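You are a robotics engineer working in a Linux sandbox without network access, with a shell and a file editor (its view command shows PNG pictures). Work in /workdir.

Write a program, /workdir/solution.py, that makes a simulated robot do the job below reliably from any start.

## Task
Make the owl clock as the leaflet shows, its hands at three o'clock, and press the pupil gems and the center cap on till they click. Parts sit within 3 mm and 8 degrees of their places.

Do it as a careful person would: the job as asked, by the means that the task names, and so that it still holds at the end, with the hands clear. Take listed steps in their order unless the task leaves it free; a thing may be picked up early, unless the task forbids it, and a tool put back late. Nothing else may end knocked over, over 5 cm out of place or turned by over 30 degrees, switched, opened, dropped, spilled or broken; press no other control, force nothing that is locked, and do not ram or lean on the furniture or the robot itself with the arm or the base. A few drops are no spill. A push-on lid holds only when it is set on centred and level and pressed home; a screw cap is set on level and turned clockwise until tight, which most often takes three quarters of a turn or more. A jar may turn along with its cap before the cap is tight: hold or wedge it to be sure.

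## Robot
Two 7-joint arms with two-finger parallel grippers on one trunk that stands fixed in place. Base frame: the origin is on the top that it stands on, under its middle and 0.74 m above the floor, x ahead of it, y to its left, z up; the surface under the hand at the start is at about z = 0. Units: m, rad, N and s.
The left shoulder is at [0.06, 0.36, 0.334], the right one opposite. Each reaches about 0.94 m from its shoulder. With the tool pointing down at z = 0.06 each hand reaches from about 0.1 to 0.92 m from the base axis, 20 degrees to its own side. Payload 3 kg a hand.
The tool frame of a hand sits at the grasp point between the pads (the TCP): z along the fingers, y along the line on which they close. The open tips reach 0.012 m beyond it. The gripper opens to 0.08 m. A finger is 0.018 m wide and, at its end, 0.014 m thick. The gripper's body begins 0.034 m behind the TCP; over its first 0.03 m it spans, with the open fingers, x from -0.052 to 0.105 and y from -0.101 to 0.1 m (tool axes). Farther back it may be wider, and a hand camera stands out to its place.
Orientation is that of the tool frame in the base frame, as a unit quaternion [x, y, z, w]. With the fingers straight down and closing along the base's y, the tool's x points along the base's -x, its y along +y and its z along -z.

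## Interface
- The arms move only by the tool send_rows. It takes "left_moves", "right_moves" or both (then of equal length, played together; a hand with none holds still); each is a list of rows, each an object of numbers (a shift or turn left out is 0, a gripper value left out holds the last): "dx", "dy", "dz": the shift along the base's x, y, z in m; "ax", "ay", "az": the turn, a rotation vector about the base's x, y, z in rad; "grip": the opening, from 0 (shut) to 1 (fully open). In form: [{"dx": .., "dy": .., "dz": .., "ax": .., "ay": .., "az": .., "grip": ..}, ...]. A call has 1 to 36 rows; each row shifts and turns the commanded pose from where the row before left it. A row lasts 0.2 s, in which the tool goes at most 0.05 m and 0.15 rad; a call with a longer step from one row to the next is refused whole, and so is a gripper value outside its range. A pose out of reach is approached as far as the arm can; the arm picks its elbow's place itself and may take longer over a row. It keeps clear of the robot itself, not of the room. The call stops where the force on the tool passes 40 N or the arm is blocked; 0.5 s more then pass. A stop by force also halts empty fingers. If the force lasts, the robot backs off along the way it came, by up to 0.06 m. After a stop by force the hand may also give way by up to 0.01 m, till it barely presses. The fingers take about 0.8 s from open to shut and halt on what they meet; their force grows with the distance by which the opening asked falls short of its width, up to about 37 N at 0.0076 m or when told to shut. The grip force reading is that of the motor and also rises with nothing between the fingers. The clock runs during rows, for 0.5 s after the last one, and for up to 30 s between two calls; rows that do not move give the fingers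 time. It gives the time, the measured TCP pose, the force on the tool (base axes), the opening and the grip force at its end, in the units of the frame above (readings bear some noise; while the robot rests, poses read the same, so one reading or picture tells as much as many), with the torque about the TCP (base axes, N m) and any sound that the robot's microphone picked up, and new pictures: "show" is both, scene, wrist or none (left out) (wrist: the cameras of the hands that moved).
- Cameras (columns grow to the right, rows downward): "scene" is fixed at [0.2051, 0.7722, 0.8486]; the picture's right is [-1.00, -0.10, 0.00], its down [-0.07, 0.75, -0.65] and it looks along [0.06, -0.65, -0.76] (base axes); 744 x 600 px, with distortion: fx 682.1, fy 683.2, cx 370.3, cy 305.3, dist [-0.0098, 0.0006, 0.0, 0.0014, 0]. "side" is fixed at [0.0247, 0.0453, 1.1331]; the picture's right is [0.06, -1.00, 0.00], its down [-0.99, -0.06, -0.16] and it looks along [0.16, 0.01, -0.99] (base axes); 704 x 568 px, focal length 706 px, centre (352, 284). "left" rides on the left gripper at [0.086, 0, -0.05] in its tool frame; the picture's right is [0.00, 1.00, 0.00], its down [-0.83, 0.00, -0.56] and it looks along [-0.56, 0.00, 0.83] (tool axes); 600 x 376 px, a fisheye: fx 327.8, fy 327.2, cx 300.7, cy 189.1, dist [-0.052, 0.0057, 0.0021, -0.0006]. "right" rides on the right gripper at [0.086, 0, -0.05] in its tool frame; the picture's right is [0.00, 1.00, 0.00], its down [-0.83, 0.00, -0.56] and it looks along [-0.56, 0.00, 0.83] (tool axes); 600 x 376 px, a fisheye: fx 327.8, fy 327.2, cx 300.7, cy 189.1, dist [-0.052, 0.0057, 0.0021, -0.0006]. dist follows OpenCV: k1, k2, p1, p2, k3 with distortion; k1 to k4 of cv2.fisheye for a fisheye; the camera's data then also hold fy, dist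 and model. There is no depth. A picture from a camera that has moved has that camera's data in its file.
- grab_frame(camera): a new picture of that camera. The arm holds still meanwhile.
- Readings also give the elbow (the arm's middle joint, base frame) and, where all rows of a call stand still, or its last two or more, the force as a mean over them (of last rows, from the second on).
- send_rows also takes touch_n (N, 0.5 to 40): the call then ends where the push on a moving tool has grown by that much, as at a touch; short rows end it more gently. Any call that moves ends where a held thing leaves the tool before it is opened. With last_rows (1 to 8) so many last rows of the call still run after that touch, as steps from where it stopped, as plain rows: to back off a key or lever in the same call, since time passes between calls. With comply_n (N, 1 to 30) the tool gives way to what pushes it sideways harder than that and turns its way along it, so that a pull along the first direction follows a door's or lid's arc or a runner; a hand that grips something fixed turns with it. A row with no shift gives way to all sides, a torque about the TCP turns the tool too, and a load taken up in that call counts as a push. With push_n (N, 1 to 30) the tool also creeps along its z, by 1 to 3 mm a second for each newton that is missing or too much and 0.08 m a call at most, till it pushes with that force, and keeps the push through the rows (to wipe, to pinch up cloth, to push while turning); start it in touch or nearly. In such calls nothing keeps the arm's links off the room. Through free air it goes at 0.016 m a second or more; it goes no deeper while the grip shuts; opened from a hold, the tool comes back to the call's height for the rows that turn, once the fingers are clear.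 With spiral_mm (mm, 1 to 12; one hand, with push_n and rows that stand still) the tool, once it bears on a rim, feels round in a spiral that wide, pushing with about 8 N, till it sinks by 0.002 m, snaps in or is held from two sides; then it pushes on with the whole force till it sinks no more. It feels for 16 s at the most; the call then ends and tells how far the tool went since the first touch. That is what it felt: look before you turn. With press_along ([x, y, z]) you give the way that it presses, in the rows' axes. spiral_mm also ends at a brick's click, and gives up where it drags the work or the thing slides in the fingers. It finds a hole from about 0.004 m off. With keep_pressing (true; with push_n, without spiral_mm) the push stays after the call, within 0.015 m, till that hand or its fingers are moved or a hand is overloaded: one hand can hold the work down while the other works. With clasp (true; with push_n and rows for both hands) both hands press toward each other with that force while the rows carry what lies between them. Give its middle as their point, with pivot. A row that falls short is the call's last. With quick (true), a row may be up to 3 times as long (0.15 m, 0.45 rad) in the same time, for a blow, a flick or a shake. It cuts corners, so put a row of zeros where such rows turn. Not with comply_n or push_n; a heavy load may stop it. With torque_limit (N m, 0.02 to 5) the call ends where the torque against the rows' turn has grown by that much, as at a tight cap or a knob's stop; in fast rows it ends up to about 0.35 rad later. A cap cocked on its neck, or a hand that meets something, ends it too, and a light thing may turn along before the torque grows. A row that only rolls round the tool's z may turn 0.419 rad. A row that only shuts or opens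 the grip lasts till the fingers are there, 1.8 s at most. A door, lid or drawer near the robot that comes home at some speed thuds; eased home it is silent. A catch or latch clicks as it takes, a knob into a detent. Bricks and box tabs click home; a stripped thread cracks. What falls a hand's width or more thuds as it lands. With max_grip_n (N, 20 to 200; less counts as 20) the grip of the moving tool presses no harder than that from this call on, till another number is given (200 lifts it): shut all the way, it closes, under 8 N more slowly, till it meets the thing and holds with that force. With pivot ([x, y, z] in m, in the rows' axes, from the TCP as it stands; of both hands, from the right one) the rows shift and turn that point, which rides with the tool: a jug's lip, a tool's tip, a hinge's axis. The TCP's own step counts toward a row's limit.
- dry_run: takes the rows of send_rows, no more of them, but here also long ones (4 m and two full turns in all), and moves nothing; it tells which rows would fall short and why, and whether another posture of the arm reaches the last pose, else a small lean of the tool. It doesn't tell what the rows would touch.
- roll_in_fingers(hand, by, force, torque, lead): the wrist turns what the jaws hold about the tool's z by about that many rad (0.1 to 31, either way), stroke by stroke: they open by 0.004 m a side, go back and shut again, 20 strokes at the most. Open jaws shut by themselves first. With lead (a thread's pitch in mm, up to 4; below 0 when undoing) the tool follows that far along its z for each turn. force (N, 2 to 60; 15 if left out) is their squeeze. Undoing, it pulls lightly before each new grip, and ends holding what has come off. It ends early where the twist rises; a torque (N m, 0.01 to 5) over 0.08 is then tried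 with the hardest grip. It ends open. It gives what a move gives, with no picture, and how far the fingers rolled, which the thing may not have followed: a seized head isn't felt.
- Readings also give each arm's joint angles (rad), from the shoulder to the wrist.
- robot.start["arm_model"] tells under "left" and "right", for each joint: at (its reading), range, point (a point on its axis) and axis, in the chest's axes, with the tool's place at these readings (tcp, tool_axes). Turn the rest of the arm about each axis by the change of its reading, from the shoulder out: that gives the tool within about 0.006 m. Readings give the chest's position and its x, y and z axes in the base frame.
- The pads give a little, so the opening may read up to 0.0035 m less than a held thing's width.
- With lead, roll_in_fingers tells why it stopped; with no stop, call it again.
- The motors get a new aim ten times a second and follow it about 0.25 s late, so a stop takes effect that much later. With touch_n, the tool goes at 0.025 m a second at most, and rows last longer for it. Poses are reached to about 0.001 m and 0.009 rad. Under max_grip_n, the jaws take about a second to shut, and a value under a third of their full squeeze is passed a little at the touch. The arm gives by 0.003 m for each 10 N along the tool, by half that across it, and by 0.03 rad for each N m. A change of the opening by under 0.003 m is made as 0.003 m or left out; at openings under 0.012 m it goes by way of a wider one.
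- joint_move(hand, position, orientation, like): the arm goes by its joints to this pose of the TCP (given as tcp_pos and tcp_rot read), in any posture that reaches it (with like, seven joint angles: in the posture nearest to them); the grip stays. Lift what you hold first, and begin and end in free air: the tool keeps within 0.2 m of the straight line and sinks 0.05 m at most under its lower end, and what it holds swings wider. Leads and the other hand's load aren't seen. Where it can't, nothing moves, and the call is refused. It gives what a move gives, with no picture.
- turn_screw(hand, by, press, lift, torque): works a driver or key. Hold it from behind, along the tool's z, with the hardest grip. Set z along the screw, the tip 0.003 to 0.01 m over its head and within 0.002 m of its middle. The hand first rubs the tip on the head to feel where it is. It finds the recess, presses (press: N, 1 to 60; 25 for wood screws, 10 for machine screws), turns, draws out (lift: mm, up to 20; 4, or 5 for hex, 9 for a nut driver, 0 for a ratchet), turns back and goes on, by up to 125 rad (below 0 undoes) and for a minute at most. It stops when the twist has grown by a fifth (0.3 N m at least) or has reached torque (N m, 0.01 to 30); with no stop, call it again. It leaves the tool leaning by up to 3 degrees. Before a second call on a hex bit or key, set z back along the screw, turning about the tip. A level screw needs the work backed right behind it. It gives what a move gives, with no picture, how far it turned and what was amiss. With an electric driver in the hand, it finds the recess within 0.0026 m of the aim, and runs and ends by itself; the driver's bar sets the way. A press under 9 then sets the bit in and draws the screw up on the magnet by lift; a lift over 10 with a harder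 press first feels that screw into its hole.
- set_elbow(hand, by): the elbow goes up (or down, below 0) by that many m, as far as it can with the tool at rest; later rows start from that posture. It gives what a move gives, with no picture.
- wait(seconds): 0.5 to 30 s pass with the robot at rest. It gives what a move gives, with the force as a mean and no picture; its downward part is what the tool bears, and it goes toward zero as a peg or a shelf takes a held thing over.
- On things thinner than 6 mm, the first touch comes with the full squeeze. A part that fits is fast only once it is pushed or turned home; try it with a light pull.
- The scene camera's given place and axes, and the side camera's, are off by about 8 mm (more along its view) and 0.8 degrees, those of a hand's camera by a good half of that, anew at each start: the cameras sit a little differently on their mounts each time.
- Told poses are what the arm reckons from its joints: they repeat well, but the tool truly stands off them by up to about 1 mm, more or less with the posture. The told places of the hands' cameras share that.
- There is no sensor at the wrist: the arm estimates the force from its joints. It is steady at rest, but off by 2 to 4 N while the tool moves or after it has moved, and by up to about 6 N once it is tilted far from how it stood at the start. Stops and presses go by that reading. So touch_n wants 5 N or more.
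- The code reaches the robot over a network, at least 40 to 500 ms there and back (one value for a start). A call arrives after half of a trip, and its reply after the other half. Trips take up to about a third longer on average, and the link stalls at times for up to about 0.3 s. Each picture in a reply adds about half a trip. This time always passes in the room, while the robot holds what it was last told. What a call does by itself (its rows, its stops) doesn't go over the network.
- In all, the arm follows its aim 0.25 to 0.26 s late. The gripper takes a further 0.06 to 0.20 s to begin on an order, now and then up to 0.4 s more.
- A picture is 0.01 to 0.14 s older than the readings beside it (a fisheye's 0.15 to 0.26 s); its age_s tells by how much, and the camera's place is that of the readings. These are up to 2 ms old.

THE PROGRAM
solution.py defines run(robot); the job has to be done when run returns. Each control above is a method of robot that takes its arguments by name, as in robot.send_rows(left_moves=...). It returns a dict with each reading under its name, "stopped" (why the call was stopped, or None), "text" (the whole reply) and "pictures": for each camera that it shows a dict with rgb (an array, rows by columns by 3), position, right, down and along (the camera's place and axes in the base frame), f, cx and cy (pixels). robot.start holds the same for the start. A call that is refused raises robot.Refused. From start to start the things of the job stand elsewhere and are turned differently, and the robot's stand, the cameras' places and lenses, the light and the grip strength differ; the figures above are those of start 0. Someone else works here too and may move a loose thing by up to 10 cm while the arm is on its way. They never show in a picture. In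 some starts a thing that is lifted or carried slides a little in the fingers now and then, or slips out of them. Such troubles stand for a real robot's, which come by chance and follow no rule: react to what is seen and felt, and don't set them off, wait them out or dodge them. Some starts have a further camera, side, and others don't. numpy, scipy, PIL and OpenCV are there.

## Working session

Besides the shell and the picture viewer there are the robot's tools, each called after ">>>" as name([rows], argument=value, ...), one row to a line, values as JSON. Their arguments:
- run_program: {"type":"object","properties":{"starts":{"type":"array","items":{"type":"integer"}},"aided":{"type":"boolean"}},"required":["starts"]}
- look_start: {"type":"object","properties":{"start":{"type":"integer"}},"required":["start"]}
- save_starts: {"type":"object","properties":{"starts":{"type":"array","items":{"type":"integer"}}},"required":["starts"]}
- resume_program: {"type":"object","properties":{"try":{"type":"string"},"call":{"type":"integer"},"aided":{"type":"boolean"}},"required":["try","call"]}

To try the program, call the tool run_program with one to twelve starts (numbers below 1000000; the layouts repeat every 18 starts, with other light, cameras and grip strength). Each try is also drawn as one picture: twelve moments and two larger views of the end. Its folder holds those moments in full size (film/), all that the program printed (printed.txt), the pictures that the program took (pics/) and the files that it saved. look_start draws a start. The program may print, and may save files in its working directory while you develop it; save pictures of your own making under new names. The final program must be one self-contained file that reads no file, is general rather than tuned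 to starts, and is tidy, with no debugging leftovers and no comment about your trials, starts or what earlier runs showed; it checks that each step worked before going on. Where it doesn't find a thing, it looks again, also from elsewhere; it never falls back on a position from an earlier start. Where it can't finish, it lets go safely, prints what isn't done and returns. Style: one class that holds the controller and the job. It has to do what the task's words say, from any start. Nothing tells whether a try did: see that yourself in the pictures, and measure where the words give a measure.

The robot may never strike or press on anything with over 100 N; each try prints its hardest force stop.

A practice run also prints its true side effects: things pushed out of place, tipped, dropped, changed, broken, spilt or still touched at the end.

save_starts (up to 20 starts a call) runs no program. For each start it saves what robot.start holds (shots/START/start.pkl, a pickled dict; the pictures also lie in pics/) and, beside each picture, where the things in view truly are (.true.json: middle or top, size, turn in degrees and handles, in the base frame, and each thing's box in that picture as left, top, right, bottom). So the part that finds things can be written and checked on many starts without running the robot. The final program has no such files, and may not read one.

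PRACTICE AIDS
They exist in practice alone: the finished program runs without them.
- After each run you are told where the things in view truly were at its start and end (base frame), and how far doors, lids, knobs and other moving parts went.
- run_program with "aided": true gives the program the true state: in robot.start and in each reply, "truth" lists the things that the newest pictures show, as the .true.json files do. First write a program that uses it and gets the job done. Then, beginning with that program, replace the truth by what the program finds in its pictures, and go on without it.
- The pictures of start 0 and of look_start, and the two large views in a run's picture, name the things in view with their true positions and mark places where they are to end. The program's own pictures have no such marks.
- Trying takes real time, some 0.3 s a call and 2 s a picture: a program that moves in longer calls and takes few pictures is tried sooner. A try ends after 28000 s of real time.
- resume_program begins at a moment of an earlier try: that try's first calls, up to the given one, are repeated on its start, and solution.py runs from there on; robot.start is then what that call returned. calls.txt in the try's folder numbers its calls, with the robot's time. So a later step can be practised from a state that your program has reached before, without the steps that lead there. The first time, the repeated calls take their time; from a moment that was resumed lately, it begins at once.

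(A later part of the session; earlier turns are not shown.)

View /tmp/v/a.png

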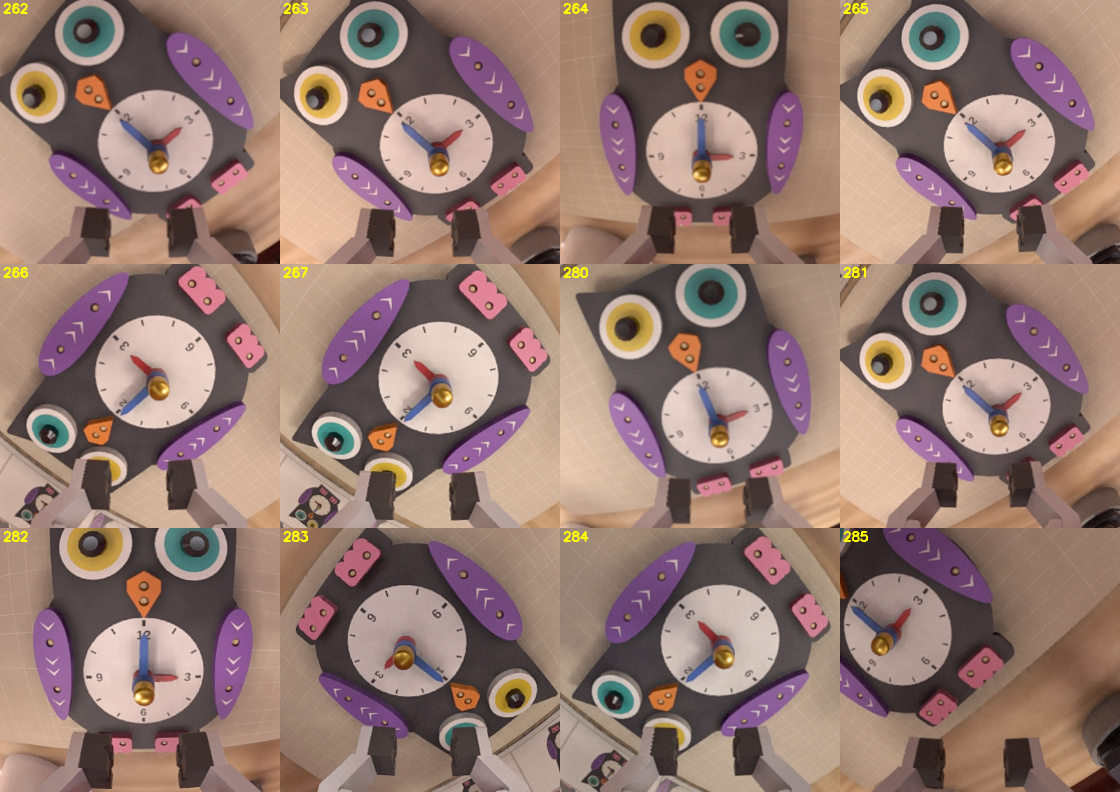

